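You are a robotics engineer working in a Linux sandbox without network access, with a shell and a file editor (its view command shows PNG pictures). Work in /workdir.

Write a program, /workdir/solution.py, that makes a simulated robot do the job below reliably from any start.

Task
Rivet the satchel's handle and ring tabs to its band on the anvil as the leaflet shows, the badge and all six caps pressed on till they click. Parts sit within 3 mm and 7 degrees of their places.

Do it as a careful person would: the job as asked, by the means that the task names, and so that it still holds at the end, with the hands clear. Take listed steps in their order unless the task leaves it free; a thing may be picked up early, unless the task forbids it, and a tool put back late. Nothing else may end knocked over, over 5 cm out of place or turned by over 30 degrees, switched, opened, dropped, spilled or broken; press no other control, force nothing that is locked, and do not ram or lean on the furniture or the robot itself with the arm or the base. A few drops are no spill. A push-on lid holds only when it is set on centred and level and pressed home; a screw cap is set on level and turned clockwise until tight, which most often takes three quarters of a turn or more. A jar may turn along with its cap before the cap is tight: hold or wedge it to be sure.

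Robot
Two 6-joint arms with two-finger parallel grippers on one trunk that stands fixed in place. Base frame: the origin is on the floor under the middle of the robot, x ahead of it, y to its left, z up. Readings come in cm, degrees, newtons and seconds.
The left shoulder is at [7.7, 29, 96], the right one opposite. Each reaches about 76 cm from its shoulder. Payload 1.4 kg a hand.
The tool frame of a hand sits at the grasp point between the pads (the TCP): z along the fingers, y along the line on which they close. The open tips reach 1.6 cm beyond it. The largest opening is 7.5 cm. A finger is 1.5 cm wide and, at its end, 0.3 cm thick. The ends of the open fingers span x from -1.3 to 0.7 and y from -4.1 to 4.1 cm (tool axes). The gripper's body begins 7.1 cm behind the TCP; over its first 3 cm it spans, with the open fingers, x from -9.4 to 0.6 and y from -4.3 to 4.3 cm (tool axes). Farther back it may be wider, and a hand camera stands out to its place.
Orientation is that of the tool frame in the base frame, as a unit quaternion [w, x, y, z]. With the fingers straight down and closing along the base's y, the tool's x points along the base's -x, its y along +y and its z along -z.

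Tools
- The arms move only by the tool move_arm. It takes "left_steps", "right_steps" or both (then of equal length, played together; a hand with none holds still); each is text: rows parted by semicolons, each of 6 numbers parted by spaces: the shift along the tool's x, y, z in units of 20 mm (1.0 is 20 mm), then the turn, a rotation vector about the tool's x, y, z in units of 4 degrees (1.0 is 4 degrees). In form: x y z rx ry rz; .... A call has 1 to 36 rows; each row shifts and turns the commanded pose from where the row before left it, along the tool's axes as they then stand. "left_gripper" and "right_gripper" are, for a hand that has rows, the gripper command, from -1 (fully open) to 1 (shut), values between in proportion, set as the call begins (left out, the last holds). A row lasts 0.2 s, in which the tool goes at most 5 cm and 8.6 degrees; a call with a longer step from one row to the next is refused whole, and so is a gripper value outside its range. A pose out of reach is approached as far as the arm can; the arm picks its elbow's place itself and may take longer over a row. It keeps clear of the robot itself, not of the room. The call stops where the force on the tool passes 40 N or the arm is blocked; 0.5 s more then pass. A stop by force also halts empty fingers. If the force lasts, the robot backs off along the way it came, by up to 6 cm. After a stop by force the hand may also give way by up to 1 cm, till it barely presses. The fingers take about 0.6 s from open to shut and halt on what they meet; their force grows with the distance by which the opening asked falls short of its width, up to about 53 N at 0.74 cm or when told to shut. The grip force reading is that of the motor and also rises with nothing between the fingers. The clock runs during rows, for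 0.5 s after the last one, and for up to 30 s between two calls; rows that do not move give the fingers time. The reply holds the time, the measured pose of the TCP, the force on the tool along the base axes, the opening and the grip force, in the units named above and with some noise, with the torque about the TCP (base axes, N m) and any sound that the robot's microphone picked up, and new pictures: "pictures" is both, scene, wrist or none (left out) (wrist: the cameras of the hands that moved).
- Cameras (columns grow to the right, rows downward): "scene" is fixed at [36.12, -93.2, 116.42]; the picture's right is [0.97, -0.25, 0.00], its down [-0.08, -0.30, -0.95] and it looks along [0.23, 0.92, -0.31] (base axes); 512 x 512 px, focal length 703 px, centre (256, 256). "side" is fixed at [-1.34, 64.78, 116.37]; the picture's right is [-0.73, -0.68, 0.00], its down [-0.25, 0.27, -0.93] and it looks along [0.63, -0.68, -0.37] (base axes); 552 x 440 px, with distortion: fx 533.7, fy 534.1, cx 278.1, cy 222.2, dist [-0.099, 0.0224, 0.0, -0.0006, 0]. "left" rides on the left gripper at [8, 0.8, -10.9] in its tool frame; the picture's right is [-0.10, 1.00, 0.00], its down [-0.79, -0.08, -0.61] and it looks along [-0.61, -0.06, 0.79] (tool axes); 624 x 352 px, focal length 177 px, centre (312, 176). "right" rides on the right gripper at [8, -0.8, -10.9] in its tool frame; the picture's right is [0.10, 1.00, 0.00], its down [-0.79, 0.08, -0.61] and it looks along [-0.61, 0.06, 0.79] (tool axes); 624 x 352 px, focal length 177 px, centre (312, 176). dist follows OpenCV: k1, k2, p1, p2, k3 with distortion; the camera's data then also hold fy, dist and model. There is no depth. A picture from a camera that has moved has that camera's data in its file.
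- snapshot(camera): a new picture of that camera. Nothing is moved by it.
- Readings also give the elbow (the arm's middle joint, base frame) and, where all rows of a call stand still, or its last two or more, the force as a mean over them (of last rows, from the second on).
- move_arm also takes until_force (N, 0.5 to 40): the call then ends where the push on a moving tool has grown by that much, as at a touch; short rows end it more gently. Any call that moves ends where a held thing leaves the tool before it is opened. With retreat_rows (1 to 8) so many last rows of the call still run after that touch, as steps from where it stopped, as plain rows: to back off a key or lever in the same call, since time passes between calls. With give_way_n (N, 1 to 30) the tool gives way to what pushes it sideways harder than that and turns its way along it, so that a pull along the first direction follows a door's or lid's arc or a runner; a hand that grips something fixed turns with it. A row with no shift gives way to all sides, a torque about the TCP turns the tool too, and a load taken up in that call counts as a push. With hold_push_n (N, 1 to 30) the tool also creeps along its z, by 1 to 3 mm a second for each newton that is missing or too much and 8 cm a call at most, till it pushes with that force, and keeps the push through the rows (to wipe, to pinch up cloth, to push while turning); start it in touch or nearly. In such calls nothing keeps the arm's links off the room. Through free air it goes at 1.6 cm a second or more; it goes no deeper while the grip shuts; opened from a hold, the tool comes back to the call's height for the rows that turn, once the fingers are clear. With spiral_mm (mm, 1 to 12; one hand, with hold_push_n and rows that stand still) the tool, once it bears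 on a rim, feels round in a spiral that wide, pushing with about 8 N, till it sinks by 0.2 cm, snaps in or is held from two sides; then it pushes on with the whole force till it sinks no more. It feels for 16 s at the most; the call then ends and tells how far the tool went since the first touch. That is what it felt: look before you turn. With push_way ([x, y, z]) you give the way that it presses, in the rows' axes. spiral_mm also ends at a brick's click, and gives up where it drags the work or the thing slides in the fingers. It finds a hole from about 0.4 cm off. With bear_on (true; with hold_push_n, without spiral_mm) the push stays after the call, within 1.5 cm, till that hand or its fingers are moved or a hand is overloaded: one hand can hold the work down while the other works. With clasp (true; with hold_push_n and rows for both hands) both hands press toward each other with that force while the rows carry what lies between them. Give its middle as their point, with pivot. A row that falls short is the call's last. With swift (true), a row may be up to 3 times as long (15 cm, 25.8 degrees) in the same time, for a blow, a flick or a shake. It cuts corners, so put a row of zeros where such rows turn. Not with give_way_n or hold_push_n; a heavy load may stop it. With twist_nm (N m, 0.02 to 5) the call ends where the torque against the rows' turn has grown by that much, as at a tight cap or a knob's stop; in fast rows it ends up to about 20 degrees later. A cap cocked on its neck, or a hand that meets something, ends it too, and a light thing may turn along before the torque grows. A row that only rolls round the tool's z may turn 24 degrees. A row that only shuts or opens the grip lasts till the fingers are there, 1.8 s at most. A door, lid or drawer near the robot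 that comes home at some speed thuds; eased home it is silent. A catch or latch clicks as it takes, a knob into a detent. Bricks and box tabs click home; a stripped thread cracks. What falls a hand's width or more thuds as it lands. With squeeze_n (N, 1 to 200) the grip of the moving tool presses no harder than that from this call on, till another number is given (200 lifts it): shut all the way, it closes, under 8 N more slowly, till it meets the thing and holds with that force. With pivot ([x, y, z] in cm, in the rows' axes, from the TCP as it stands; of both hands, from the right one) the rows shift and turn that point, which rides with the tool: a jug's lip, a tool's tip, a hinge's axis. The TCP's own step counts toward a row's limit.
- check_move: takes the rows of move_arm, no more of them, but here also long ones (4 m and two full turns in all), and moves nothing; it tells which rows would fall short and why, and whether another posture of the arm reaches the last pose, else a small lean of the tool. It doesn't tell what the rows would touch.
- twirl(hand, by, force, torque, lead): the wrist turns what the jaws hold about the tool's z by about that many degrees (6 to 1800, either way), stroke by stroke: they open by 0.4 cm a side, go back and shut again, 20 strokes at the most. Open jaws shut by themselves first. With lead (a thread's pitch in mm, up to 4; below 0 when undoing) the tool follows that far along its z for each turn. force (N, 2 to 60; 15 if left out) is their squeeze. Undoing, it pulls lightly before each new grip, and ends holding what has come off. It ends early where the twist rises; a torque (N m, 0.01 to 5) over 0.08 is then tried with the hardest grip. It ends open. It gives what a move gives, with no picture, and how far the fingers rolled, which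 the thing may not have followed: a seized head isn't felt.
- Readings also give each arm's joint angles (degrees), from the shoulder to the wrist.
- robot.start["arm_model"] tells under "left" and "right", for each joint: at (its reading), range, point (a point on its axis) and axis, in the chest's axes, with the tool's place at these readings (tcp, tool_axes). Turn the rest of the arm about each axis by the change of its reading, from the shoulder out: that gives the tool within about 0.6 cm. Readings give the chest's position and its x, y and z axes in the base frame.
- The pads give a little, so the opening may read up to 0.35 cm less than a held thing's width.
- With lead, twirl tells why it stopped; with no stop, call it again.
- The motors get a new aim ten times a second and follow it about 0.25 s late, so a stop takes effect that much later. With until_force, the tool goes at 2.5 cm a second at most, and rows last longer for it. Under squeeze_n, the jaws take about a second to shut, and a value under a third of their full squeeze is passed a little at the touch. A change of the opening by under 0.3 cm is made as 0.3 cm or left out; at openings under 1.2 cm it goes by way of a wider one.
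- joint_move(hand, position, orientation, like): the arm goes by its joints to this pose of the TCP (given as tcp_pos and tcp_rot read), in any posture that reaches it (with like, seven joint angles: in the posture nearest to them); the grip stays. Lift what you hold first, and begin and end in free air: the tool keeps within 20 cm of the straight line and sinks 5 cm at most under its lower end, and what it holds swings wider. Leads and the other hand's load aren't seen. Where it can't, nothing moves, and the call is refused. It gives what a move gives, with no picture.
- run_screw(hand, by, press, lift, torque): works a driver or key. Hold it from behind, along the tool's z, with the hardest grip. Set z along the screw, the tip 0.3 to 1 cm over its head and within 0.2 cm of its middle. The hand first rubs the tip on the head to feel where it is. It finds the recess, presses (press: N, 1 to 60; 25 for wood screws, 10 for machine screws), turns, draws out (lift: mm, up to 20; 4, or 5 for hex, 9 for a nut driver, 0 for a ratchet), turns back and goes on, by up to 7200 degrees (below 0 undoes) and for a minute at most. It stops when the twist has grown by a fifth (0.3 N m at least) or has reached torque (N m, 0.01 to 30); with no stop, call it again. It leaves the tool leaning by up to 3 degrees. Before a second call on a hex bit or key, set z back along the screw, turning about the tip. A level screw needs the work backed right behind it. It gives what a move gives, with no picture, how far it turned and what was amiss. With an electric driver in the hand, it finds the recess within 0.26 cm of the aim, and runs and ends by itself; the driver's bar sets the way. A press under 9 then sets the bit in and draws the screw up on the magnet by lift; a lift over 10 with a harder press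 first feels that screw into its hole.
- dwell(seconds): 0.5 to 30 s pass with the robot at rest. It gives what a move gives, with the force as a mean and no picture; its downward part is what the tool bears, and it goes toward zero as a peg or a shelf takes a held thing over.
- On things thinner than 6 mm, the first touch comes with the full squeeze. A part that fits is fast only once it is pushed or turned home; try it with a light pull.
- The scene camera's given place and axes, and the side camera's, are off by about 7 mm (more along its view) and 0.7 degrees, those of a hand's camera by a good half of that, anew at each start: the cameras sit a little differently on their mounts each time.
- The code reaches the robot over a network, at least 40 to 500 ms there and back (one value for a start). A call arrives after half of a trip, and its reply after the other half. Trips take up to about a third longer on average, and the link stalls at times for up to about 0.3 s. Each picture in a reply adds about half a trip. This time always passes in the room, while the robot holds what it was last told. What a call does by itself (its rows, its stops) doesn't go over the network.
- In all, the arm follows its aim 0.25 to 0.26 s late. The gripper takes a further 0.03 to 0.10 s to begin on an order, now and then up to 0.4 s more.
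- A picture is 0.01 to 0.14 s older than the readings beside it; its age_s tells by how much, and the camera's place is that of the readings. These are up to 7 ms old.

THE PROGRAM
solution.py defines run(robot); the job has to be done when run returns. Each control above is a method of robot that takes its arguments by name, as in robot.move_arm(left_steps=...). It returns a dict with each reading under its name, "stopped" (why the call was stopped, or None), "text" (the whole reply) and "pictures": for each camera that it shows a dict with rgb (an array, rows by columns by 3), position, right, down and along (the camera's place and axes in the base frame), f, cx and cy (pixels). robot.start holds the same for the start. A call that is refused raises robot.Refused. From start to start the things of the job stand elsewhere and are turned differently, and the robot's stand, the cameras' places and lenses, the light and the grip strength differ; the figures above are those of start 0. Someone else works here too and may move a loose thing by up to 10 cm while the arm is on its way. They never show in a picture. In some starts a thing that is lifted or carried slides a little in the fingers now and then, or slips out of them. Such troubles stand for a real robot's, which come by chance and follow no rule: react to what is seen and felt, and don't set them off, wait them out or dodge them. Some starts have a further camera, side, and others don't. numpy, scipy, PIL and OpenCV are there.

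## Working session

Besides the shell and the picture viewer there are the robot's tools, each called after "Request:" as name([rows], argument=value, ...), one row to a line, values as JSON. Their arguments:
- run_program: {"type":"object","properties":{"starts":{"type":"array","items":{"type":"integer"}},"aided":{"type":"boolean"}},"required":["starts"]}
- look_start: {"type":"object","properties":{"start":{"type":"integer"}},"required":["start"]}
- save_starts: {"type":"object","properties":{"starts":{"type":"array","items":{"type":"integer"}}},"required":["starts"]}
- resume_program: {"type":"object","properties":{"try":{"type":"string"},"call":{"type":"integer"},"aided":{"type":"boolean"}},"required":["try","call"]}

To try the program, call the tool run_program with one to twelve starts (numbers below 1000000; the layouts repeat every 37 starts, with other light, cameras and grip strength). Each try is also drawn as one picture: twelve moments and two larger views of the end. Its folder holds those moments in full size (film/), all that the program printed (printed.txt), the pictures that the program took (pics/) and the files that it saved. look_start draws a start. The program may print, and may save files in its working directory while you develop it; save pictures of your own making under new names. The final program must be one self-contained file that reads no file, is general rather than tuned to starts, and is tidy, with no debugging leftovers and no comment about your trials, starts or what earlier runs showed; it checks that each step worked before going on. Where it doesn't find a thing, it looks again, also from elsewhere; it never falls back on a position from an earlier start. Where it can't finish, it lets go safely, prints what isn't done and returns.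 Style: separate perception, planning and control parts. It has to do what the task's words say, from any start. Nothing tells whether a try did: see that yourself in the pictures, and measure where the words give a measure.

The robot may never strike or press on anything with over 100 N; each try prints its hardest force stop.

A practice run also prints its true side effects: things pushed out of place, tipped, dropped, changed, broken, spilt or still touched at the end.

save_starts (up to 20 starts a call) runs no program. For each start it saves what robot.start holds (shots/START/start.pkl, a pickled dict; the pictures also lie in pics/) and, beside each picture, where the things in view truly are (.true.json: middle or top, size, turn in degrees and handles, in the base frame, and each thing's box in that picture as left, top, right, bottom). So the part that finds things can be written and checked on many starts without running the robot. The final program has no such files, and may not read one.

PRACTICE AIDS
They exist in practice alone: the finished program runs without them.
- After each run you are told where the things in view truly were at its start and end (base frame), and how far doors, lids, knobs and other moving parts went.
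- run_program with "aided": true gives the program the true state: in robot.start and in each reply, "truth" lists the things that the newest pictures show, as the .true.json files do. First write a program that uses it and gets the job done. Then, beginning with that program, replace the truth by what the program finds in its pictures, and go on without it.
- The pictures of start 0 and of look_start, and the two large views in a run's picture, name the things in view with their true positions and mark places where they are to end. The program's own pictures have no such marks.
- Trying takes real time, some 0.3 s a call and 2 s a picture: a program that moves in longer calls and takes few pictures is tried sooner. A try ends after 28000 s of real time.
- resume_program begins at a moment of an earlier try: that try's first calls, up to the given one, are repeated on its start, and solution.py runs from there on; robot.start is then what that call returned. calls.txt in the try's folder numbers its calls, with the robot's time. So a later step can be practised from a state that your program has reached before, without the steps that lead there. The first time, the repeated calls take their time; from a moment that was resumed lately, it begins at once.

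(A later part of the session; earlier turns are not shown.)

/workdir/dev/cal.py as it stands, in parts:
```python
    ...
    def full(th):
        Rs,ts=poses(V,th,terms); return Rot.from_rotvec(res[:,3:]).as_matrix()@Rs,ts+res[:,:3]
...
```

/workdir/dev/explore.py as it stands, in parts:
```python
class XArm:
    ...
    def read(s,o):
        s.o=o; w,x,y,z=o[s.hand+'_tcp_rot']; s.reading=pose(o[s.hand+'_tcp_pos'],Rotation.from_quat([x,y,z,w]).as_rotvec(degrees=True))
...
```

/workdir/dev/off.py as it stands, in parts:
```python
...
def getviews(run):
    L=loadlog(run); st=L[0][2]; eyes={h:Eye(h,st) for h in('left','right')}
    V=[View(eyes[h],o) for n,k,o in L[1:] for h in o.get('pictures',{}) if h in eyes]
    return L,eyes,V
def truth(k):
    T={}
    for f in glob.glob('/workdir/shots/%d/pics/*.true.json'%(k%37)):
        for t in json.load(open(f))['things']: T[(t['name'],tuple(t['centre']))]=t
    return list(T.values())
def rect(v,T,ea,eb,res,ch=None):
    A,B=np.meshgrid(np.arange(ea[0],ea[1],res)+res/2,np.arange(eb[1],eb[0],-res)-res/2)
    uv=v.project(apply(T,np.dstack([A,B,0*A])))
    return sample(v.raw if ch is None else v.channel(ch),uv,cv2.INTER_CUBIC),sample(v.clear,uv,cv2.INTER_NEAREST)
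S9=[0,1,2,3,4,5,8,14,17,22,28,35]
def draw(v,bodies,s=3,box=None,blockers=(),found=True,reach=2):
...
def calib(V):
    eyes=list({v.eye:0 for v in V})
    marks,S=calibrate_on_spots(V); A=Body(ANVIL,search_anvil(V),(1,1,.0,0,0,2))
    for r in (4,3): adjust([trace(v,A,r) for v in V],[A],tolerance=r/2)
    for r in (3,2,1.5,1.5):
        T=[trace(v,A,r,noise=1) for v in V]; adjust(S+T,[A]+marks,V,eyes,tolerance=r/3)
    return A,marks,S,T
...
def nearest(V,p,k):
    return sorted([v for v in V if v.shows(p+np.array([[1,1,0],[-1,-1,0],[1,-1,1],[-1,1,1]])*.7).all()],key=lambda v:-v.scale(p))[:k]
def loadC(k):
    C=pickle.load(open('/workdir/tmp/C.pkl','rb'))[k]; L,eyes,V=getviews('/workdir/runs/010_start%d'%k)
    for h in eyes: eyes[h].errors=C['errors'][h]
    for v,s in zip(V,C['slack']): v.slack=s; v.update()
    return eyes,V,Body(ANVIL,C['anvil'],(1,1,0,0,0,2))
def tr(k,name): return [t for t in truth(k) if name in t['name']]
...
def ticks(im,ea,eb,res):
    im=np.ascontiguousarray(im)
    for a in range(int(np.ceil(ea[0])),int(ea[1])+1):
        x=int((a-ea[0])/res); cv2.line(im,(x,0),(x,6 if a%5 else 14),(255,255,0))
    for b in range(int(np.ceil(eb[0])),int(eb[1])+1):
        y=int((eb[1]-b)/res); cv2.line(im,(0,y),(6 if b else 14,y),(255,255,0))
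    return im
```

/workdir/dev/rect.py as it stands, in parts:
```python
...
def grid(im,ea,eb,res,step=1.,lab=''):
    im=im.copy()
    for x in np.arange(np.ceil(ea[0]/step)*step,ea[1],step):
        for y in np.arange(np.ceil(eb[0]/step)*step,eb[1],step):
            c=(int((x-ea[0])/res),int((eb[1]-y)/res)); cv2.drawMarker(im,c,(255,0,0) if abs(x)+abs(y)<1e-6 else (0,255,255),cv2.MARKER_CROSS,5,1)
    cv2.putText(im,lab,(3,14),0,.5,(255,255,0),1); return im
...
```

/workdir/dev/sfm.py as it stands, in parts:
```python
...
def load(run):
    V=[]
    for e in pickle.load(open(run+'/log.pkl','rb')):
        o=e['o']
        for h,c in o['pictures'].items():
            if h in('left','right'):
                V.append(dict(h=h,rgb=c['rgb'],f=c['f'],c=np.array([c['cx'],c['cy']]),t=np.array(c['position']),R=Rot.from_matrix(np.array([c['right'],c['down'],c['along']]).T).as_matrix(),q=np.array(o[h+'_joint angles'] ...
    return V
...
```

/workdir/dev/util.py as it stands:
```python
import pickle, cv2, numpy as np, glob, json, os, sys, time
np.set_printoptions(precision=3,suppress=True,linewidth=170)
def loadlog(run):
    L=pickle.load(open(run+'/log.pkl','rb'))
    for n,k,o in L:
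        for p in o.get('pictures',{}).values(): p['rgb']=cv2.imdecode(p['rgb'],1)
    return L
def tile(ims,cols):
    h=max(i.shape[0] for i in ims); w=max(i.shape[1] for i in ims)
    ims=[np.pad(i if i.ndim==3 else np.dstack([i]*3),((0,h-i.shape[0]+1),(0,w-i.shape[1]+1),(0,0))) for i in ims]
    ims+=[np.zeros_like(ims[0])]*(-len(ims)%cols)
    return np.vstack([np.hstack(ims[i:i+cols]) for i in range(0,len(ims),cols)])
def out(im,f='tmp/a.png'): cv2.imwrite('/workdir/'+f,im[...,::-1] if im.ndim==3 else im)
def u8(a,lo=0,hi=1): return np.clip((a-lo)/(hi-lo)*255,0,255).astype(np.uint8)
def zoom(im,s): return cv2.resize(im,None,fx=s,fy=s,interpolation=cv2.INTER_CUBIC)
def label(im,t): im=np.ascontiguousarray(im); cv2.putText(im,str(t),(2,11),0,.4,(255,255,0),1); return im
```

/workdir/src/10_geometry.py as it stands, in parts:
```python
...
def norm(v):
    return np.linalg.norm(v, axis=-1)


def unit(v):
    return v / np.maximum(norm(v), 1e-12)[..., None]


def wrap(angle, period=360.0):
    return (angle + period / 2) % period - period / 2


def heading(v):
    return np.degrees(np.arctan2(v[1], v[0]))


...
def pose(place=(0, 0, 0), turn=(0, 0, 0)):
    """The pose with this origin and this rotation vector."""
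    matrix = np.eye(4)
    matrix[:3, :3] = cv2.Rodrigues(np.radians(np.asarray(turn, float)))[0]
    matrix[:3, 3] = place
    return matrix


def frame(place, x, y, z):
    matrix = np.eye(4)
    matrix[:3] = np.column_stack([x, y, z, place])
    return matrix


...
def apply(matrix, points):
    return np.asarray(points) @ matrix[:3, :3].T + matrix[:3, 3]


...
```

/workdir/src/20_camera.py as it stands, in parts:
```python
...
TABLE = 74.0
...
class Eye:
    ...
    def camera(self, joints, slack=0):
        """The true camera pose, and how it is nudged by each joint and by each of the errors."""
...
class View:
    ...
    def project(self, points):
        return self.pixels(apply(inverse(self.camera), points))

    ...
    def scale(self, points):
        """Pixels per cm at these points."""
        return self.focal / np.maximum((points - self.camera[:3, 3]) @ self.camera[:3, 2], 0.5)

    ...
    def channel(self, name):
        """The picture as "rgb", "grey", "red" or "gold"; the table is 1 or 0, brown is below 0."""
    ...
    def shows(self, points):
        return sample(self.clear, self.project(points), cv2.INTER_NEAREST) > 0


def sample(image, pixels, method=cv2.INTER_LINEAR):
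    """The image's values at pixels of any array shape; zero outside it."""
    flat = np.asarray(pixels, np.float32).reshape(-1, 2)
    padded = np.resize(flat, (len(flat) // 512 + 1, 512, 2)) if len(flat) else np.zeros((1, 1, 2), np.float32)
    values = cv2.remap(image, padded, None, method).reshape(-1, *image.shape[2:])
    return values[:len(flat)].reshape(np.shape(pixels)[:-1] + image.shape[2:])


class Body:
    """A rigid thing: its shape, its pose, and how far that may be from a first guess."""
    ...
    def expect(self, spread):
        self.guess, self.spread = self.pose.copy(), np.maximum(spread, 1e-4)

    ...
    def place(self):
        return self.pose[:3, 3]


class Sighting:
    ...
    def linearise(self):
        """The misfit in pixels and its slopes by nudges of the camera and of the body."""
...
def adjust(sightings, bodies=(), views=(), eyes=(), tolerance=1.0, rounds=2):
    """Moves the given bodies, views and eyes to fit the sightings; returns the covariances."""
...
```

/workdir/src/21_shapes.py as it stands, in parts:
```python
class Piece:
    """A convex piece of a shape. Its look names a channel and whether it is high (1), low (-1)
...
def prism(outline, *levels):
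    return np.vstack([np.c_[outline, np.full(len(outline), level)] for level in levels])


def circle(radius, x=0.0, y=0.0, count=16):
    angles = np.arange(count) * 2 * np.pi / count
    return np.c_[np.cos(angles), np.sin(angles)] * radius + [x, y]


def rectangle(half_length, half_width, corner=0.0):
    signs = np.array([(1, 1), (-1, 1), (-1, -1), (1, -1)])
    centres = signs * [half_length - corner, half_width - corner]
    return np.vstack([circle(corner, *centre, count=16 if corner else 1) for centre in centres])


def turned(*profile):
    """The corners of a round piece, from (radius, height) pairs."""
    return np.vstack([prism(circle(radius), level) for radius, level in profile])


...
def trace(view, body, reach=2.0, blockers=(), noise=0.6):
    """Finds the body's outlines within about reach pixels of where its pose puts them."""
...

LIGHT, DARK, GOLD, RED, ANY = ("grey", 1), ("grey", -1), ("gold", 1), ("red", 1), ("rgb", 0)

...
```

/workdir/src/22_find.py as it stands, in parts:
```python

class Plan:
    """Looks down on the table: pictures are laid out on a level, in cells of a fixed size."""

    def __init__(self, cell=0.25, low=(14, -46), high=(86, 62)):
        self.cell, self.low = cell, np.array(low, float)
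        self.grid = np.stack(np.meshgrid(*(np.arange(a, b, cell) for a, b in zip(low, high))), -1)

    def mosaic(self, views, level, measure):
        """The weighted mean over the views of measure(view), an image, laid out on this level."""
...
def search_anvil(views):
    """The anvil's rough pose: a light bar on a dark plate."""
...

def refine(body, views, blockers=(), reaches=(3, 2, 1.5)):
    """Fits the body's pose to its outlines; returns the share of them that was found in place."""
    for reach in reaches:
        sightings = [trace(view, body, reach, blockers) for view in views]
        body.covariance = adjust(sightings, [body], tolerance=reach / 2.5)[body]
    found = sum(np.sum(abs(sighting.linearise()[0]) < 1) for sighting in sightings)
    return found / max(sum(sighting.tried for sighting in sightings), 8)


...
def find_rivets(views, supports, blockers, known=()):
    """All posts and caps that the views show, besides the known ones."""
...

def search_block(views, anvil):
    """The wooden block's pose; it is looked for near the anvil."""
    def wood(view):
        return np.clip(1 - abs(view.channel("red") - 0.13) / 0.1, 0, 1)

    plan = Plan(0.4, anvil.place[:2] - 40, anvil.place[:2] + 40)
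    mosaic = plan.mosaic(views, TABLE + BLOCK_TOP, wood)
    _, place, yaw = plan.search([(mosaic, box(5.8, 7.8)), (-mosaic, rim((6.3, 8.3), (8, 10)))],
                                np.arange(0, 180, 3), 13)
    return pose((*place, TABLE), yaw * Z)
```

View /workdir/tmp/a.png

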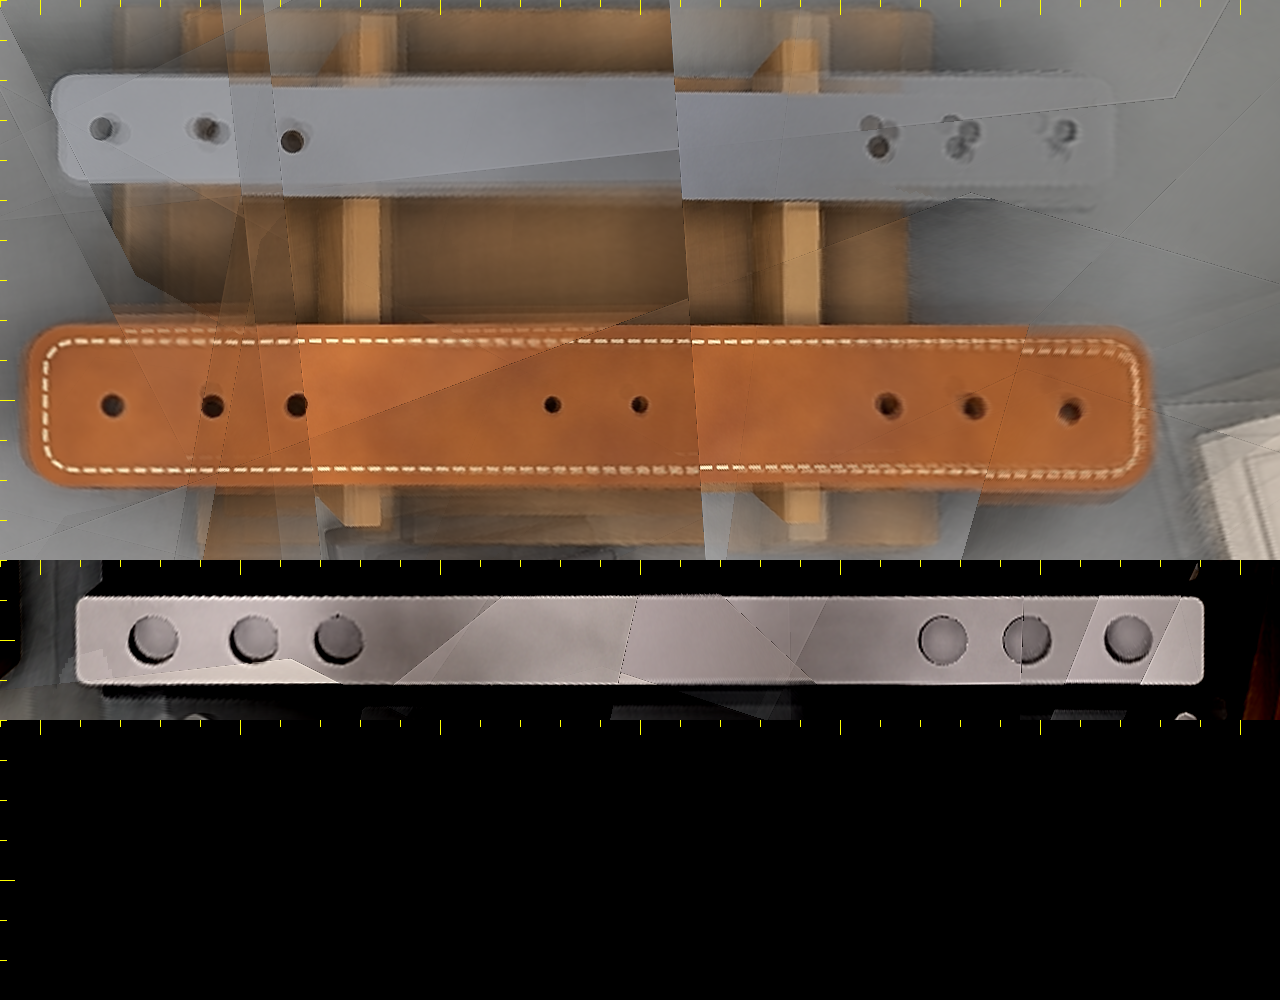

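```bash
cd /workdir; cat > tmp/t3.py <<'E'
exec(open('/workdir/dev/off.py').read())
ims=[]
for k in (2,22,4):
    eyes,V,A=loadC(k)
    t=tr(k,'handle')[0]; F=pose((*t['centre'][:2],74),(t['yaw']+180)*Z)@pose(turn=90*X)
    P=apply(F,[(u,h,0) for u,h in((-10,0),(-7,1),(-5,4),(0,5),(5,4),(7,1),(10,0))])
    vs=sorted([v for v in V if v.shows(P).mean()>.8],key=lambda v:-v.scale(P[3])*abs(unit(v.camera[:3,3]-P[3])@F[:3,2]))[:1]
    for v in vs: ims.append(ticks(rect(v,F,(-12,12),(-1,7),.025)[0],(-12,12),(-1,7),.025)); print(unit(v.camera[:3,3]-P[3])@F[:3,:3])
out(np.vstack(ims))
E
python3 tmp/t3.py
```

```text
[-0.47   0.555  0.687]
[-0.411  0.456  0.789]
[0.305 0.555 0.774]
```

View /workdir/tmp/a.png

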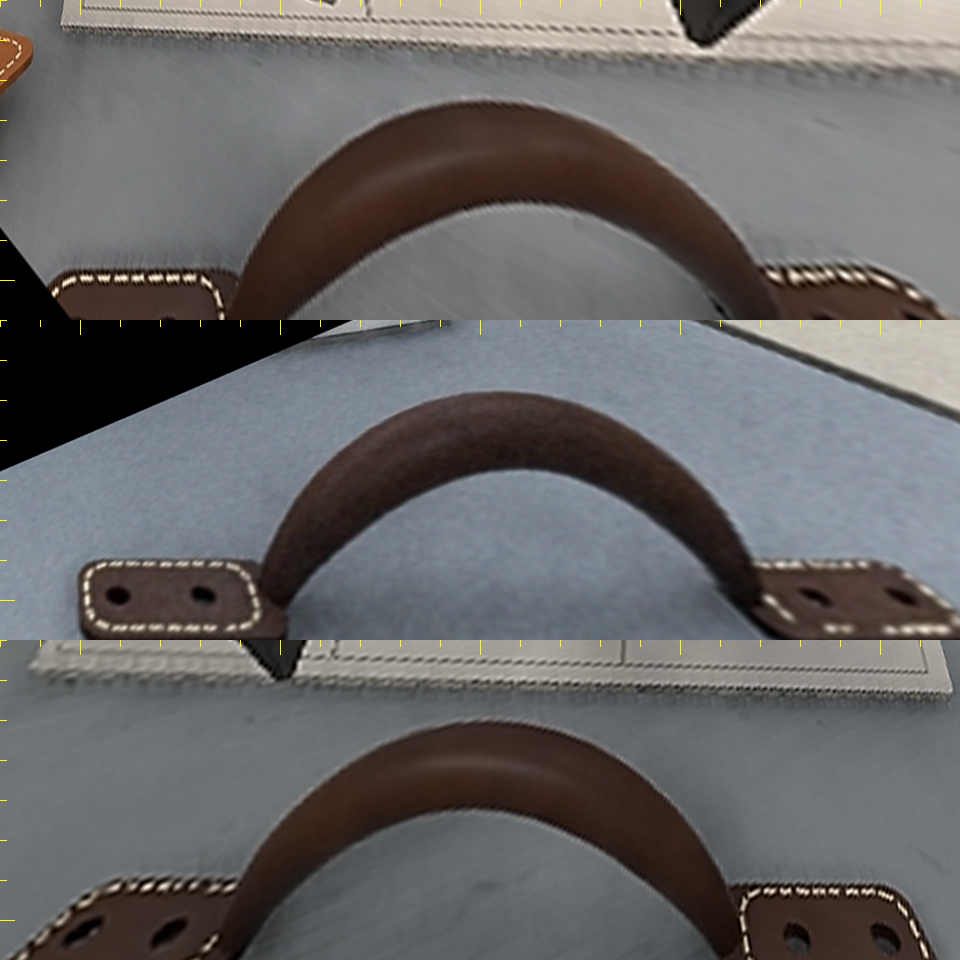

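```bash
cd /workdir; python3 - <<'E'
s=open('src/21_shapes.py').read()
i=s.index('LIGHT, DARK, GOLD')
s=s[:i]+'''LIGHT, DARK, GOLD, RED, GREEN, ANY = ("grey", 1), ("grey", -1), ("gold", 1), ("red", 1), ("red", -1), ("rgb", 0)


class Shape:
    """The convex pieces of a kind of thing, in its own frame."""

    def __init__(self, name, pieces):
        self.name, self.pieces = name, pieces
        self.solids = [piece for piece in pieces if piece.planes is not None]
        self.corners = np.vstack([piece.corners for piece in pieces])
        self.middle = (self.corners.min(0) + self.corners.max(0)) / 2
        self.radius = norm(self.corners - self.middle).max()


def holes(places, radius, level, look):
    return [Piece(prism(circle(radius, x), level), look, solid=False) for x in places]


def tube(path, widths, depths, look):
    """A bent tube along a path in the x-z plane; widths are across that plane."""
    normals = unit(np.gradient(path, axis=0, edge_order=2)) @ [[0, 0, 1], [-1, 0, 0]]
    rings = [(x, 0, z) + circle(1, count=12) @ [width * Y, depth * normal]
             for (x, z), normal, width, depth in zip(path, normals, widths, depths)]
    return [Piece(np.vstack(pair), look) for pair in zip(rings, rings[1:])]


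'''
open('src/21_shapes.py','w').write(s)
open('src/22_parts.py','w').write('''def make_anvil(d):
    return Shape("anvil", [
        Piece(prism(rectangle(d[0], d[1], 0.1), 0, d[2]), DARK),
        Piece(prism(rectangle(d[3], d[4]), d[2], d[5])),
        Piece(prism(rectangle(d[3], d[4], 0.15), d[5]), LIGHT, solid=False),
        *(Piece(prism(circle(0.36, x, y), d[8]), LIGHT, solid=False) for x in (-d[6], d[6]) for y in (-d[7], d[7]))])


def make_strip(d):
    return Shape("strip", [Piece(prism(rectangle(d[0], d[1], d[2]), 0, 0.15), ANY),
                           *holes(np.r_[d[3:6], -d[3:6]], d[6], 0.15, ANY)])


def make_band(d):
    return Shape("band", [Piece(prism(rectangle(d[0], d[1], d[2]), 0, 0.3), RED),
                          *holes(np.r_[d[3:6], -d[3:6]], d[6], 0.3, DARK), *holes((-d[7], d[7]), d[8], 0.3, DARK)])


def make_rack(d):
    return Shape("rack", [Piece(prism(rectangle(d[0], d[1]), 0, d[2]), RED),
                          *(Piece(prism(rectangle(d[3], d[4]) + (x, 0), d[2], 2.0), ANY) for x in (-d[5], d[5]))])


def make_handle(d):
    run = np.linspace(-1, 1, 15)
    swell = np.cos(run * np.pi / 2)
    path = np.c_[d[7] * run + d[8] * np.sin(run * np.pi), d[9] + (d[10] - d[9]) * swell]
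    feet = [Piece(prism(rectangle((d[0] - d[1]) / 2, d[2], 0.6) + (side * (d[0] + d[1]) / 2, 0), 0, d[3]), DARK) for side in (-1, 1)]
    return Shape("handle", [*feet, *holes(np.r_[d[4:6], -d[4:6]], d[6], d[3], ANY),
                            *tube(path, d[11] + (d[12] - d[11]) * swell, d[13] + (d[14] - d[13]) * swell, DARK)])


def make_tab(d):
    bow = np.radians(np.linspace(0, 180, 9))
    path = np.vstack([(d[7], d[8]), np.c_[d[7] * np.cos(bow), d[9] + d[10] * np.sin(bow)], (-d[7], d[8])])
    ring = [Piece(apply(pose(d[6] * X, 90 * Z), piece.corners), GOLD) for piece in tube(path, [d[11]] * 11, [d[11]] * 11, GOLD)]
    roll = apply(pose((d[4], 0, d[5]), 90 * X), prism(circle(d[5]), -d[1], d[1]))
    return Shape("ring tab", [Piece(prism(rectangle((d[0] + 1.6) / 2, d[1], 0.4) + ((1.6 - d[0]) / 2, 0), 0, d[2]), DARK),
                              *holes([0], d[3], d[2], ANY), Piece(roll, DARK), *ring])


def make_badge(d):
    oval = circle(1, count=24) * d[:2]
    return Shape("badge", [Piece(np.vstack([prism(oval, 0, d[2]), prism(oval * d[3], d[4])]), GOLD),
                           Piece(prism(circle(1, count=4) * d[5:7], d[7]), GREEN, solid=False)])


def make_stand(d):
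    return Shape("badge stand", [Piece(prism(rectangle(d[0], d[1]), 0, d[2]), RED), Piece(prism(rectangle(0.6, 0.5), d[2], 1.6))])


def make_post(d):
    return Shape("post", [Piece(turned((d[0], 0), (d[0], d[1])), GOLD), Piece(turned((d[2], 0.05), (d[2], d[3]), (d[4], d[5])), GOLD)])


def make_cap(d):
    return Shape("cap", [Piece(turned((d[0], 0), (d[0], d[1]), (d[2], 0.8), (0.3, d[3] - 0.04), (0.05, d[3])), GOLD)])


DIMS = dict(anvil=[14.9, 3.2, 0.58, 14.1, 1.12, 2.5, 13.6, 2.2, 0.86], strip=[13.4, 1.4, 0.4, 7.5, 9.6, 12.1, 0.3],
            band=[14.2, 2, 1.0, 7.5, 9.6, 12.1, 0.3, 1.1, 0.22], rack=[9, 6.6, 0.4, 0.5, 6, 5.5],
            handle=[10.6, 5.6, 1.2, 0.3, 7.5, 9.6, 0.3, 6.0, 0.3, 0.2, 4.6, 0.5, 1.0, 0.4, 0.75],
            tab=[0.9, 1.0, 0.3, 0.3, 1.6, 0.4, 1.6, 1.35, 0.3, 1.45, 1.35, 0.2],
            badge=[1.85, 0.85, 0.35, 0.85, 0.5, 1.1, 0.5, 0.55], stand=[2.4, 1.8, 0.4],
            post=[0.54, 0.14, 0.2, 1.3, 0.11, 1.52], cap=[0.59, 0.62, 0.5, 0.95])
ANVIL_PLATE, ANVIL_TOP, BLOCK_TOP, RACK_TOP, STAND_TOP = 0.8, 2.5, 1.2, 2.0, 1.6
ANVIL, STRIP, BAND, RACK, HANDLE, TAB, BADGE, STAND, POST, CAP = (globals()["make_" + k](np.array(v)) for k, v in DIMS.items())
BLOCK = Shape("rivet block", [Piece(prism(rectangle(6, 8, 0.2), 0, BLOCK_TOP), RED)])
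''')
import os; os.rename('src/22_find.py','src/23_find.py')
E
cat > tmp/t3.py <<'E'
exec(open('/workdir/dev/off.py').read())
# colour statistics of parts across starts
for k in S9:
    L,eyes,V=getviews('runs/009_start%d'%k); A,marks,S,T=calib(V); s='%2d'%k
    def col(p):
        o=[]
        for h in eyes:
            vs=[v for v in V if v.eye.hand==h and v.shows(p)]
            if not vs: o.append(' '*15); continue
            c=np.median([[sample(v.channel(n),v.project(p)) for n in('grey','red','gold')] for v in vs],0); o.append('%4.2f %4.2f %5.2f'%tuple(c))
        return ' / '.join(o)
    t=tr(k,'band')[0]; s+=' band '+col(apply(pose((*t['centre'][:2],76.3),t['yaw']*Z),(-4,0,0)))
    t=tr(k,'strip')[0]; s+=' strip '+col(apply(pose((*t['centre'][:2],76.2),t['yaw']*Z),(-4,0,0)))
    t=tr(k,'handle')[0]; s+=' handle '+col(np.r_[t['centre'][:2],78.5])
    print(s)
E
python3 tmp/t3.py
```

```text
 0 band 0.80 0.25 -0.10 / 0.78 0.25 -0.09 strip 0.95 -0.01 -0.04 / 0.83 0.00  0.03 handle 0.38 0.14 -0.19 / 0.36 0.18 -0.23
 1 band 0.73 0.26 -0.10 / 0.78 0.25 -0.09 strip 0.95 -0.00 -0.02 / 0.87 0.01  0.00 handle 0.81 0.04 -0.06 / 0.66 0.06 -0.08
 2 band 0.74 0.25 -0.07 / 0.76 0.25 -0.08 strip 0.96 -0.00 -0.02 / 0.89 0.00  0.01 handle 0.80 0.05 -0.07 / 0.48 0.10 -0.13
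 3 band 0.73 0.26 -0.09 / 0.81 0.24 -0.06 strip 0.95 -0.01 -0.02 / 0.87 0.00 -0.01 handle 0.47 0.13 -0.21 / 0.59 0.08 -0.14
 4 band 0.78 0.25 -0.07 / 0.80 0.25 -0.06 strip 1.00 -0.00 -0.03 / 0.94 -0.00  0.03 handle 0.49 0.14 -0.23 / 0.40 0.16 -0.24
 5 band 0.79 0.24 -0.14 / 1.37 0.23 -0.05 strip 1.10 -0.01 -0.02 / 1.54 -0.01  0.02 handle 0.41 0.13 -0.19 / 0.63 0.10 -0.14
 8 band 0.78 0.25 -0.05 / 0.78 0.24 -0.07 strip 0.90 -0.00 -0.03 / 0.83 -0.00  0.02 handle 0.61 0.10 -0.16 / 0.53 0.11 -0.16
14 band 0.81 0.23 -0.11 / 1.27 0.23 -0.06 strip 1.77 -0.00  0.02 / 1.37 -0.01  0.02 handle 0.40 0.14 -0.23 / 0.45 0.13 -0.24
17 band 0.81 0.24 -0.04 / 0.87 0.23 -0.04 strip 0.99 -0.00  0.00 / 0.96 0.00  0.01 handle 0.43 0.13 -0.18 / 0.43 0.15 -0.22
22 band 0.80 0.25 -0.08 / 0.82 0.23 -0.09 strip 1.10 0.00 -0.03 / 0.88 -0.01  0.01 handle 0.47 0.12 -0.19 / 0.41 0.15 -0.22
28 band 0.81 0.23 -0.09 / 0.83 0.23 -0.09 strip 1.12 -0.00 -0.04 / 0.90 -0.00 -0.00 handle 0.37 0.14 -0.20 / 0.40 0.14 -0.20
35 band 0.75 0.25 -0.07 / 0.80 0.25 -0.06 strip 0.91 -0.01 -0.03 / 0.97 -0.00  0.02 handle 0.47 0.12 -0.19 / 0.43 0.14 -0.22
```

```bash
cd /workdir; python3 - <<'E'
s=open('src/23_find.py').read()
a=s.index('class Plan'); b=s.index('def refine')
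new='''def ramp(values, low, high):
    return np.clip((values - low) / (high - low), 0, 1)


# How much each pixel of a view looks like a material, from 0 to 1.
MATERIALS = {
    "light": lambda c: ramp(c("grey"), 0, 1.1),
    "gold": lambda c: ramp(c("gold"), 0.08, 0.3),
    "brown": lambda c: ramp(c("gold"), -0.04, -0.15) * ramp(c("grey"), 0.75, 0.55) * ramp(c("red"), 0.03, 0.1),
    "orange": lambda c: ramp(c("red"), 0.16, 0.22) * ramp(c("grey"), 0.45, 0.65),
    "wood": lambda c: ramp(abs(c("red") - 0.13), 0.1, 0.04) * ramp(c("gold"), -0.15, -0.05),
    "green": lambda c: ramp(c("red"), 0.0, -0.12) * ramp(c("gold"), 0.05, 0.2),
    "grey": lambda c: ramp(abs(c("red")), 0.07, 0.03) * ramp(c("grey"), 0.5, 0.75),
}


class Plan:
    """Looks down on the table: the views are laid out on a level, in cells of a fixed size."""

    def __init__(self, views, cell=0.25, low=(16, -46), high=(82, 60)):
        self.views, self.cell, self.mosaics = views, cell, {}
        self.grid = np.stack(np.meshgrid(*(np.arange(a, b, cell) for a, b in zip(low, high))), -1)

    def mosaic(self, material, height):
        """How much each cell looks like the material; near views count most."""
        if (material, height) not in self.mosaics:
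            points = np.dstack([self.grid, np.full(self.grid.shape[:2], TABLE + height)])
            total = weights = 0
            for view in self.views:
                pixels = view.project(points)
                weight = sample(view.clear, pixels, cv2.INTER_NEAREST) * norm(points - view.camera[:3, 3]) ** -3.0
                total = total + weight * sample(MATERIALS[material](view.channel), pixels)
                weights = weights + weight
            self.mosaics[material, height] = (total / np.maximum(weights, 1e-9)).astype(np.float32)
        return self.mosaics[material, height]

    def kernel(self, yaw, inside, reach):
        """A patch turned by yaw that averages over the cells where inside(along, across) holds."""
        ticks = np.arange(-int(reach / self.cell), int(reach / self.cell) + 1) * self.cell
        turned = (ticks + 1j * ticks[:, None]) * np.exp(-1j * np.radians(yaw))
        patch = inside(turned.real, turned.imag).astype(np.float32)
        return patch / patch.sum()

    def search(self, terms, yaws, reach, height=0.0, count=1):
        """The best (score, pose) pairs for a pattern of (weight, material, height, inside) terms."""
        scores = np.array([sum(weight * cv2.filter2D(self.mosaic(material, level), -1, self.kernel(yaw, inside, reach),
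                                                     borderType=cv2.BORDER_REPLICATE)
                               for weight, material, level, inside in terms) for yaw in yaws])
        best, found = scores.max(0), []
        for _ in range(count):
            cell = np.unravel_index(best.argmax(), best.shape)
            found.append((best[cell], pose((*self.grid[cell], TABLE + height), yaws[scores[:, *cell].argmax()] * Z)))
            best[norm(self.grid - self.grid[cell]) < 2.5] = -np.inf
        return found


def box(half_length, half_width, x=0.0, y=0.0):
    return lambda along, across: (abs(along - x) < half_length) & (abs(across - y) < half_width)


def rim(inner, outer):
    return lambda along, across: box(*outer)(along, across) & ~box(*inner)(along, across)


def mirrored(inside):
    return lambda along, across: inside(abs(along), abs(across))


# What each kind of thing looks like from above: terms, yaws, reach and height for Plan.search.
PATTERNS = {
    ANVIL: ([(0.5, "light", 2.6, box(13.5, 0.9)), (-2, "light", 0.8, rim((14.2, 1.3), (15, 2.9))),
             (1, "light", 0.8, rim((15.3, 3.3), (16.3, 4.3)))], np.arange(46, 135, 2), 17, 0),
    BLOCK: ([(1, "wood", 1.2, box(5.8, 7.8)), (-1, "wood", 1.2, rim((6.3, 8.3), (8, 10)))], np.arange(0, 180, 3), 13, 0),
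    BAND: ([(1, "orange", 2.3, box(14, 1.8)), (-1, "orange", 2.3, rim((14.4, 2.2), (15.6, 3.2)))],
           np.arange(-90, 90, 2), 16, RACK_TOP),
    HANDLE: ([(0.7, "brown", 0.3, mirrored(box(2.2, 1.0, 8.2))), (0.3, "brown", 4.6, box(2, 0.6)),
              (-0.7, "brown", 0.3, mirrored(lambda a, b: (a > 7) & rim((10.9, 1.5), (11.8, 2.4))(a, b)))],
             np.arange(0, 180, 3), 12.5, 0),
    TAB: ([(0.6, "brown", 0.3, box(0.9, 0.9, 0.1)), (0.3, "gold", 2.7, box(0.2, 0.7, 1.6)),
           (0.3, "gold", 1.4, lambda a, b: box(0.2, 0.2, 1.6, 1.35)(a, abs(b))),
           (-0.6, "brown", 0.3, lambda a, b: (a < 0.8) & rim((1.2, 1.3), (1.8, 1.9))(a, b))], np.arange(0, 360, 10), 2.7, 0),
    BADGE: ([(0.5, "green", 2.15, box(0.55, 0.25)), (0.5, "gold", 2.0, mirrored(box(0.3, 0.35, 1.4))),
             (-0.5, "gold", 2.0, rim((2.1, 1.1), (2.5, 1.7)))], np.arange(0, 180, 7.5), 3.1, STAND_TOP),
}


'''
s=s[:a]+new+s[b:]
s=s[:s.index('def search_block')]
open('src/23_find.py','w').write(s)
s=open('dev/off.py').read().replace('search_anvil(V)','Plan(V,.25,(22,-36),(72,42)).search(*PATTERNS[ANVIL])[0][1]')
open('dev/off.py','w').write(s)
E
cat > tmp/t3.py <<'E'
exec(open('/workdir/dev/off.py').read())
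D={}
for k in S9:
    L,eyes,V=getviews('runs/009_start%d'%k); A,marks,S,T=calib(V); s='%2d anvil %s'%(k,A.place[:2].round(1)); t0=time.time()
    P=Plan(V,.2)
    for sh,n,name in((BLOCK,2,''),(BAND,1,'band'),(HANDLE,2,'handle'),(TAB,3,'tab'),(BADGE,2,'')):
        f=P.search(*PATTERNS[sh],n); s+=' | '+sh.name[:5]
        for i,(sc,F) in enumerate(f):
            s+=' %.2f'%sc
            if name and i<(2 if sh is TAB else 1):
                c=apply(F,sh.middle); t=min(tr(k,name),key=lambda t:norm(t['centre']-c)); s+='(%.1f,%d)'%(norm((t['centre']-c)[:2]),wrap(heading(F[:3,0])-t['yaw'],360 if sh is TAB else 180))
    print(s,'t%.0f'%(time.time()-t0))
E
python3 tmp/t3.py
```

```text
 0 anvil [52.1 -1.7] | rivet 0.95 0.65 | band 0.85(0.8,0) | handl 0.63(1.3,0) 0.31 | ring  0.71(0.6,0) 0.56(11.1,-60) 0.55 | badge 0.66 0.50 t6
 1 anvil [41.6  8.9] | rivet 0.95 0.61 | band 0.85(1.1,0) | handl 0.66(1.1,1) 0.35 | ring  0.81(1.0,5) 0.68(0.8,3) 0.56 | badge 0.53 0.43 t6
 2 anvil [46.4  8.9] | rivet 0.94 0.62 | band 0.85(1.4,-1) | handl 0.75(1.3,0) 0.38 | ring  0.80(1.2,-4) 0.73(1.2,-3) 0.57 | badge 0.71 0.57 t6
 3 anvil [46.6  9.1] | rivet 0.96 0.62 | band 0.88(1.3,0) | handl 0.75(1.1,1) 0.36 | ring  0.78(1.1,2) 0.73(1.1,-4) 0.57 | badge 0.69 0.58 t6
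 4 anvil [47.  -6.1] | rivet 0.92 0.60 | band 0.89(0.7,0) | handl 0.82(0.6,0) 0.39 | ring  0.91(0.6,4) 0.87(0.6,4) 0.57 | badge 0.83 0.68 t6
 5 anvil [57.1  3.8] | rivet 0.94 0.62 | band 0.85(0.8,0) | handl 0.68(0.9,0) 0.43 | ring  0.74(0.5,3) 0.56(9.1,-157) 0.55 | badge 0.65 0.60 t6
 8 anvil [41.7 14.5] | rivet 0.96 0.63 | band 0.85(1.3,0) | handl 0.64(1.0,-1) 0.37 | ring  0.81(1.1,-1) 0.78(1.1,2) 0.55 | badge 0.63 0.49 t6
14 anvil [52.2  9. ] | rivet 0.94 0.63 | band 0.74(0.5,0) | handl 0.67(0.6,-1) 0.37 | ring  0.73(0.5,-2) 0.69(0.4,-10) 0.56 | badge 0.70 0.61 t6
17 anvil [47.3  8.9] | rivet 0.96 0.62 | band 0.83(0.5,1) | handl 0.71(0.5,0) 0.42 | ring  0.77(0.3,-4) 0.60(0.2,-5) 0.57 | badge 0.66 0.57 t6
22 anvil [46.9 -1.3] | rivet 0.95 0.64 | band 0.84(0.9,0) | handl 0.74(0.9,1) 0.41 | ring  0.57(18.9,-125) 0.56(16.8,45) 0.52 | badge 0.65 0.50 t6
28 anvil [52.5 -1.3] | rivet 0.94 0.63 | band 0.82(0.3,0) | handl 0.64(0.6,0) 0.44 | ring  0.64(0.4,-1) 0.61(0.3,-1) 0.57 | badge 0.63 0.57 t6
35 anvil [47.  -6.2] | rivet 0.96 0.63 | band 0.86(0.8,0) | handl 0.73(0.7,1) 0.40 | ring  0.65(0.9,-5) 0.58(23.1,5) 0.57 | badge 0.74 0.67 t6
```

```bash
cd /workdir; cat > tmp/t3.py <<'E'
exec(open('/workdir/dev/off.py').read())
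im=np.full((800,1150,3),255,np.uint8); f=lambda p:(int((65-p[1])*10),int((90-p[0])*10))
col={'post':(255,0,0),'cap':(0,160,0),'tab':(0,0,255),'handle':(120,60,0),'band':(255,150,0)}
for k in range(37):
    for t in truth(k):
        for n,c in col.items():
            if n in t['name']:
                p=np.array(t['centre'])
                if n in('handle','band'):
                    d=pose(turn=t['yaw']*Z)[:3,0]*t['size'][0]/2; cv2.line(im,f(p-d),f(p+d),c,1); cv2.circle(im,f(p),3,c,1)
                else: cv2.circle(im,f(p),4,c,-1 if t['tilt']<20 else 1)
                if min(norm(p[:2]-(6,30)),norm(p[:2]-(6,-30)))>60 and n!='handle': cv2.putText(im,str(k),f(p),0,.4,(0,0,0))
for s in(30,-30):
    for r in(49,57,63.5,67): cv2.circle(im,f((6,s)),int(r*10),(180,180,180))
for x in range(20,90,10): cv2.putText(im,str(x),f((x,64)),0,.5,(0,0,0))
for y in range(-40,61,10): cv2.putText(im,str(y),f((12,y)),0,.5,(0,0,0))
out(im)
E
python3 tmp/t3.py
```

```text
(no output)
```

View /workdir/tmp/a.png

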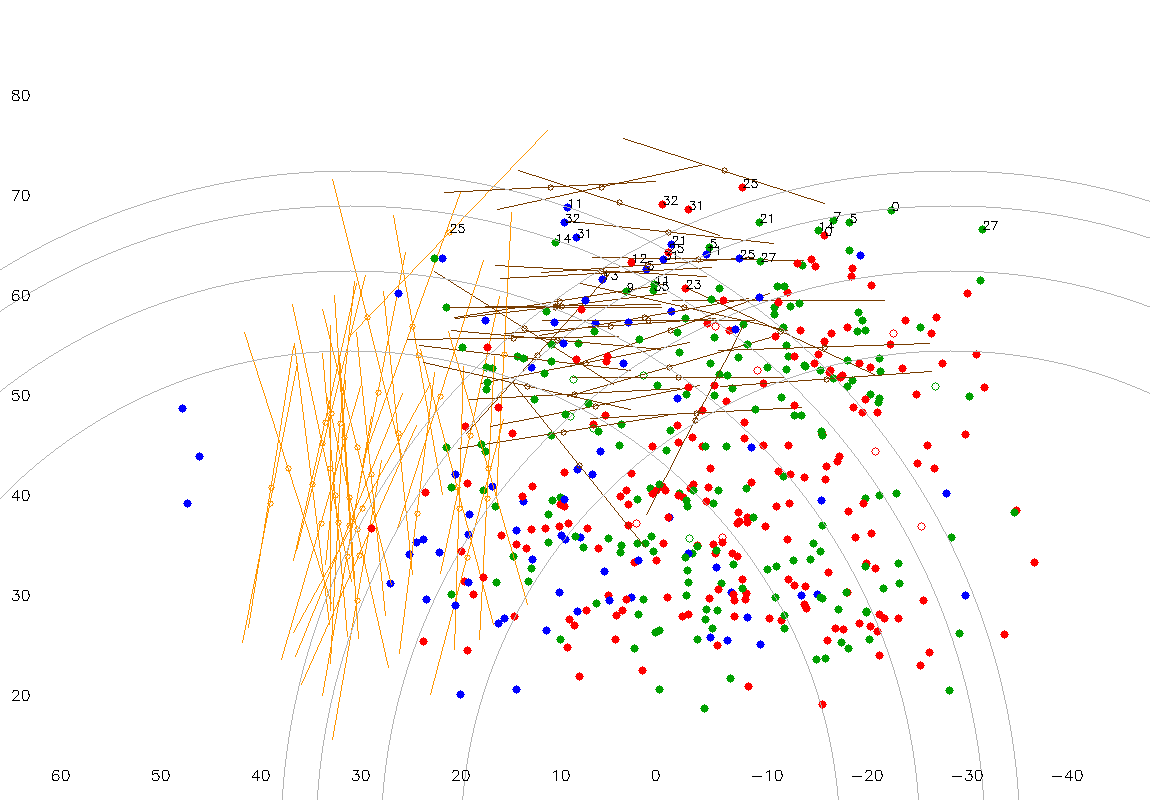

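```bash
cd /workdir; cat > tmp/mk2.py <<'E'
exec(open('/workdir/dev/off.py').read())
C=pickle.load(open('tmp/C.pkl','rb')); ims=[]
for k in (2,4,22):
    eyes,V,A=loadC(k); P=Plan(V,.2); B=[A]; flat=(1,1,0,0,0,4)
    for sh,n in((BLOCK,1),(BAND,1),(HANDLE,1),(TAB,2),(BADGE,1)):
        for sc,F in P.search(*PATTERNS[sh],n): B.append(Body(sh,F,flat)); print(sh.name,'%.2f'%sc,F[:3,3])
    band=B[2].pose; side=np.sign(band[1,1]); badge=B[-1].pose
    B+=[Body(STRIP,band@pose((0,6.7*side,0)),flat),Body(RACK,band@pose((0,3.1*side,-2)),flat),Body(STAND,badge@pose((0,0,-1.6)),flat)]
    B[6].expect((1,1,.3,0,0,4))
    R=find_rivets(V,B[:2],B[:8]); print(len(R),[(r.shape.name,round(r.score,2)) for r in R])
    B+=R
    for b in B[1:]: refine(b,[v for v in V if v.scale(b.place)>5],B,(4,3,2))
    for r in (3,2,1.5,1.5):
        T=[trace(v,b,r,B,noise=1) for v in V for b in B if b.shape.radius>5 or (v.shows(b.place) and v.scale(b.place)>5 and (b.place-v.camera[:3,3])@v.camera[:3,2]>3)]
        T=[t for t in T if len(t.points)]
        adjust(T,B,V,list(eyes.values()),tolerance=r/3)
    for b in B: print(b.shape.name,b.place.round(2),'%.2f'%np.median(np.concatenate([abs(s.linearise()[0]) for s in T if s.body is b])),end='; ')
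    print()
    for e in eyes.values(): print(e.errors.round(2))
    C[k]=dict(errors={h:e.errors for h,e in eyes.items()},slack=[v.slack for v in V],anvil=A.pose,bodies=[(b.shape.name,b.pose,b.spread) for b in B])
    if k==2:
        for b in B[1:10]:
            if b.shape.radius<5:
                for v in nearest(V,b.place+Z,2): ims.append(draw(v,[b],4,38,B))
        for b in (B[2],B[3],B[7],B[8]):
            v=nearest(V,apply(b.pose,(8,0,0)),1)[0]; c=np.clip(v.project(apply(b.pose,(8,0,0))),76,(548,276)); ims.append(draw(v,[b],2,(c[0]-76,c[1]-76,c[0]+76,c[1]+76),B))
        out(tile(ims,4))
pickle.dump(C,open('tmp/C.pkl','wb'))
E
time python3 tmp/mk2.py
```

```text
rivet block 0.90 [ 41.2 -14.8  74. ]
band 0.84 [49.6 27.2 76. ]
handle 0.76 [58.4  9.2 74. ]
ring tab 0.84 [29.6  2.  74. ]
ring tab 0.82 [44.  45.2 74. ]
badge 0.81 [31.   8.6 75.6]
12 [('post', np.float64(0.96)), ('post', np.float64(0.95)), ('cap', np.float64(0.98)), ('cap', np.float64(0.98)), ('cap', np.float64(0.98)), ('post', np.float64(0.8)), ('cap', np.float64(0.96)), ('post', np.float64(0.86)), ('post', np.float64(0.85)), ('cap', np.float64(0.89)), ('post', np.float64(0.8)), ('cap', np.float64(0.88))]
anvil [46.38  8.91 74.  ] 0.15; rivet block [ 41.4  -15.07  74.  ] 0.51; band [49.63 27.23 76.  ] 0.49; handle [58.77  9.08 74.  ] 0.47; ring tab [29.4   2.04 74.  ] 0.38; ring tab [43.96 45.23 74.  ] 0.35; badge [30.89  8.63 75.41] 0.61; strip [50.94 33.86 76.  ] 0.30; rack [50.24 30.46 74.  ] 0.78; badge stand [30.87  8.63 74.  ] 0.27; post [35.9  11.92 73.96] 0.46; post [38.19  8.58 73.94] 0.39; cap [38.18 15.55 73.95] 0.36; cap [ 48.33 -14.22  75.16] 0.30; cap [38.13 -3.87 73.95] 0.49; post [34.9  -8.12 74.5 ] 0.56; cap [52.1  15.81 73.92] 0.44; post [56.54 -5.93 73.91] 0.49; post [ 55.22 -12.82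  73.92] 0.43; cap [ 27.15 -19.08  74.57] 0.51; post [ 26.61 -23.8   74.05] 0.49; cap [ 62.28 -15.54  73.94] 0.57; 
[-0.63 -1.01  0.97  3.56 -1.83 -1.44  0.01 -0.16  0.3   0.51  0.03 -0.59  0.5  -0.53 -0.26 -0.19  0.7   0.03 -0.25]
[-0.38 -1.57  1.61  0.49  0.54  3.06  0.05 -0.25  0.32  0.44 -0.39  0.23 -0.48 -0.38 -0.23 -0.01 -0.97  0.07  0.12]
rivet block 0.89 [ 41.2 -30.6  74. ]
band 0.85 [45.6 18.  76. ]
handle 0.81 [ 59.2 -13.   74. ]
ring tab 0.98 [35.   8.6 74. ]
ring tab 0.93 [ 30.  -32.4  74. ]
badge 0.82 [ 39.4 -11.   75.6]
11 [('cap', np.float64(0.98)), ('cap', np.float64(0.98)), ('cap', np.float64(0.98)), ('post', np.float64(0.93)), ('cap', np.float64(0.98)), ('cap', np.float64(0.98)), ('post', np.float64(0.79)), ('cap', np.float64(0.98)), ('post', np.float64(0.85)), ('post', np.float64(0.92)), ('post', np.float64(0.86))]
anvil [47.02 -6.13 74.  ] 0.10; rivet block [ 41.66 -30.91  74.  ] 0.39; band [45.85 18.07 76.  ] 0.37; handle [ 59.51 -12.93  74.  ] 0.47; ring tab [34.98  8.63 74.  ] 0.30; ring tab [ 29.94 -32.34  74.  ] 0.37; badge [ 39.42 -10.93  75.43] 0.50; strip [47.27 24.67 76.  ] 0.29; rack [46.48 21.31 74.  ] 0.51; badge stand [ 39.41 -10.93  74.  ] 0.16; cap [36.4  -2.85 73.94] 0.29; cap [ 33.44 -14.46  73.96] 0.29; cap [ 39.73 -21.69  73.96] 0.38; post [31.51 -9.39 73.96] 0.41; cap [ 37.02 -17.36  73.96] 0.31; cap [ 53.91 -13.93  73.94] 0.41; post [ 43.22 -26.87  75.14] 0.66; cap [ 52.5  -23.21  73.93] 0.33; post [ 57.81 -28.79  73.96] 0.35; post [ 28.02 -23.16  73.98] 0.41; post [ 53.22 -29.43  73.96] 0.33; 
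[-0.28 -0.77  0.24 -1.3   0.28  2.24  0.01 -0.09  0.15  0.35 -0.19  0.24  0.16  0.16 -0.02 -0.   -1.07 -0.08  0.1 ]
[-0.21 -1.05  0.86 -2.38  0.41  1.36  0.01 -0.02  0.04 -0.28 -0.01 -0.05  1.11 -0.02 -0.22 -0.15 -1.   -0.07  0.34]
rivet block 0.88 [ 41.4 -25.8  74. ]
band 0.81 [46. 25. 76.]
handle 0.75 [ 56.4 -13.4  74. ]
ring tab 0.66 [57.6  1.6 74. ]
ring tab 0.61 [57.8  9.6 74. ]
badge 0.80 [40.2  1.4 75.6]
12 [('cap', np.float64(0.97)), ('post', np.float64(0.94)), ('cap', np.float64(0.98)), ('cap', np.float64(0.97)), ('post', np.float64(0.93)), ('cap', np.float64(0.94)), ('post', np.float64(0.93)), ('cap', np.float32(1.13)), ('cap', np.float64(0.94)), ('post', np.float64(0.89)), ('post', np.float64(0.91)), ('post', np.float64(0.79))]
anvil [47.02 -1.31 74.  ] 0.13; rivet block [ 41.59 -26.12  74.  ] 0.52; band [46.16 25.04 76.  ] 0.42; handle [ 56.46 -13.44  74.  ] 0.47; ring tab [57.73  1.55 74.  ] 0.39; ring tab [57.84  9.6  74.  ] 0.39; badge [40.24  1.34 75.42] 0.49; strip [45.54 31.74 76.  ] 0.26; rack [45.86 28.29 74.  ] 0.78; badge stand [40.23  1.33 74.  ] 0.20; cap [35.87  7.32 73.94] 0.53; post [40.66 -4.34 73.92] 0.49; cap [ 37.7  -10.63  73.94] 0.50; cap [35.49 -1.28 73.94] 0.53; post [29.67 -2.03 73.95] 0.48; cap [ 29.76 -17.41  74.  ] 0.56; post [ 39.15 -14.31  73.95] 0.61; cap [ 50.9  -28.97  74.92] 0.55; cap [ 30.59 -23.7   74.  ] 0.54; post [30.48 -7.17 73.97] 0.60; post [ 42.64 -28.86  75.16] 0.28; post [ 26.24 -23.14  73.99] 0.71; 
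[-0.16 -0.39 -0.29  1.44 -0.45  2.09 -0.   -0.08  0.07  0.47 -0.56 -0.32 -0.71  0.2  -0.29 -0.12  0.02  0.06 -0.06]
[-0.17 -1.07  0.68 -1.49  0.14 -3.55  0.02 -0.18 -0.12  0.06 -0.3   0.37  0.23 -0.1   0.16  0.14 -1.17 -0.06 -0.05]
real	2m6.534s
user	2m8.239s
sys	0m2.105s
```

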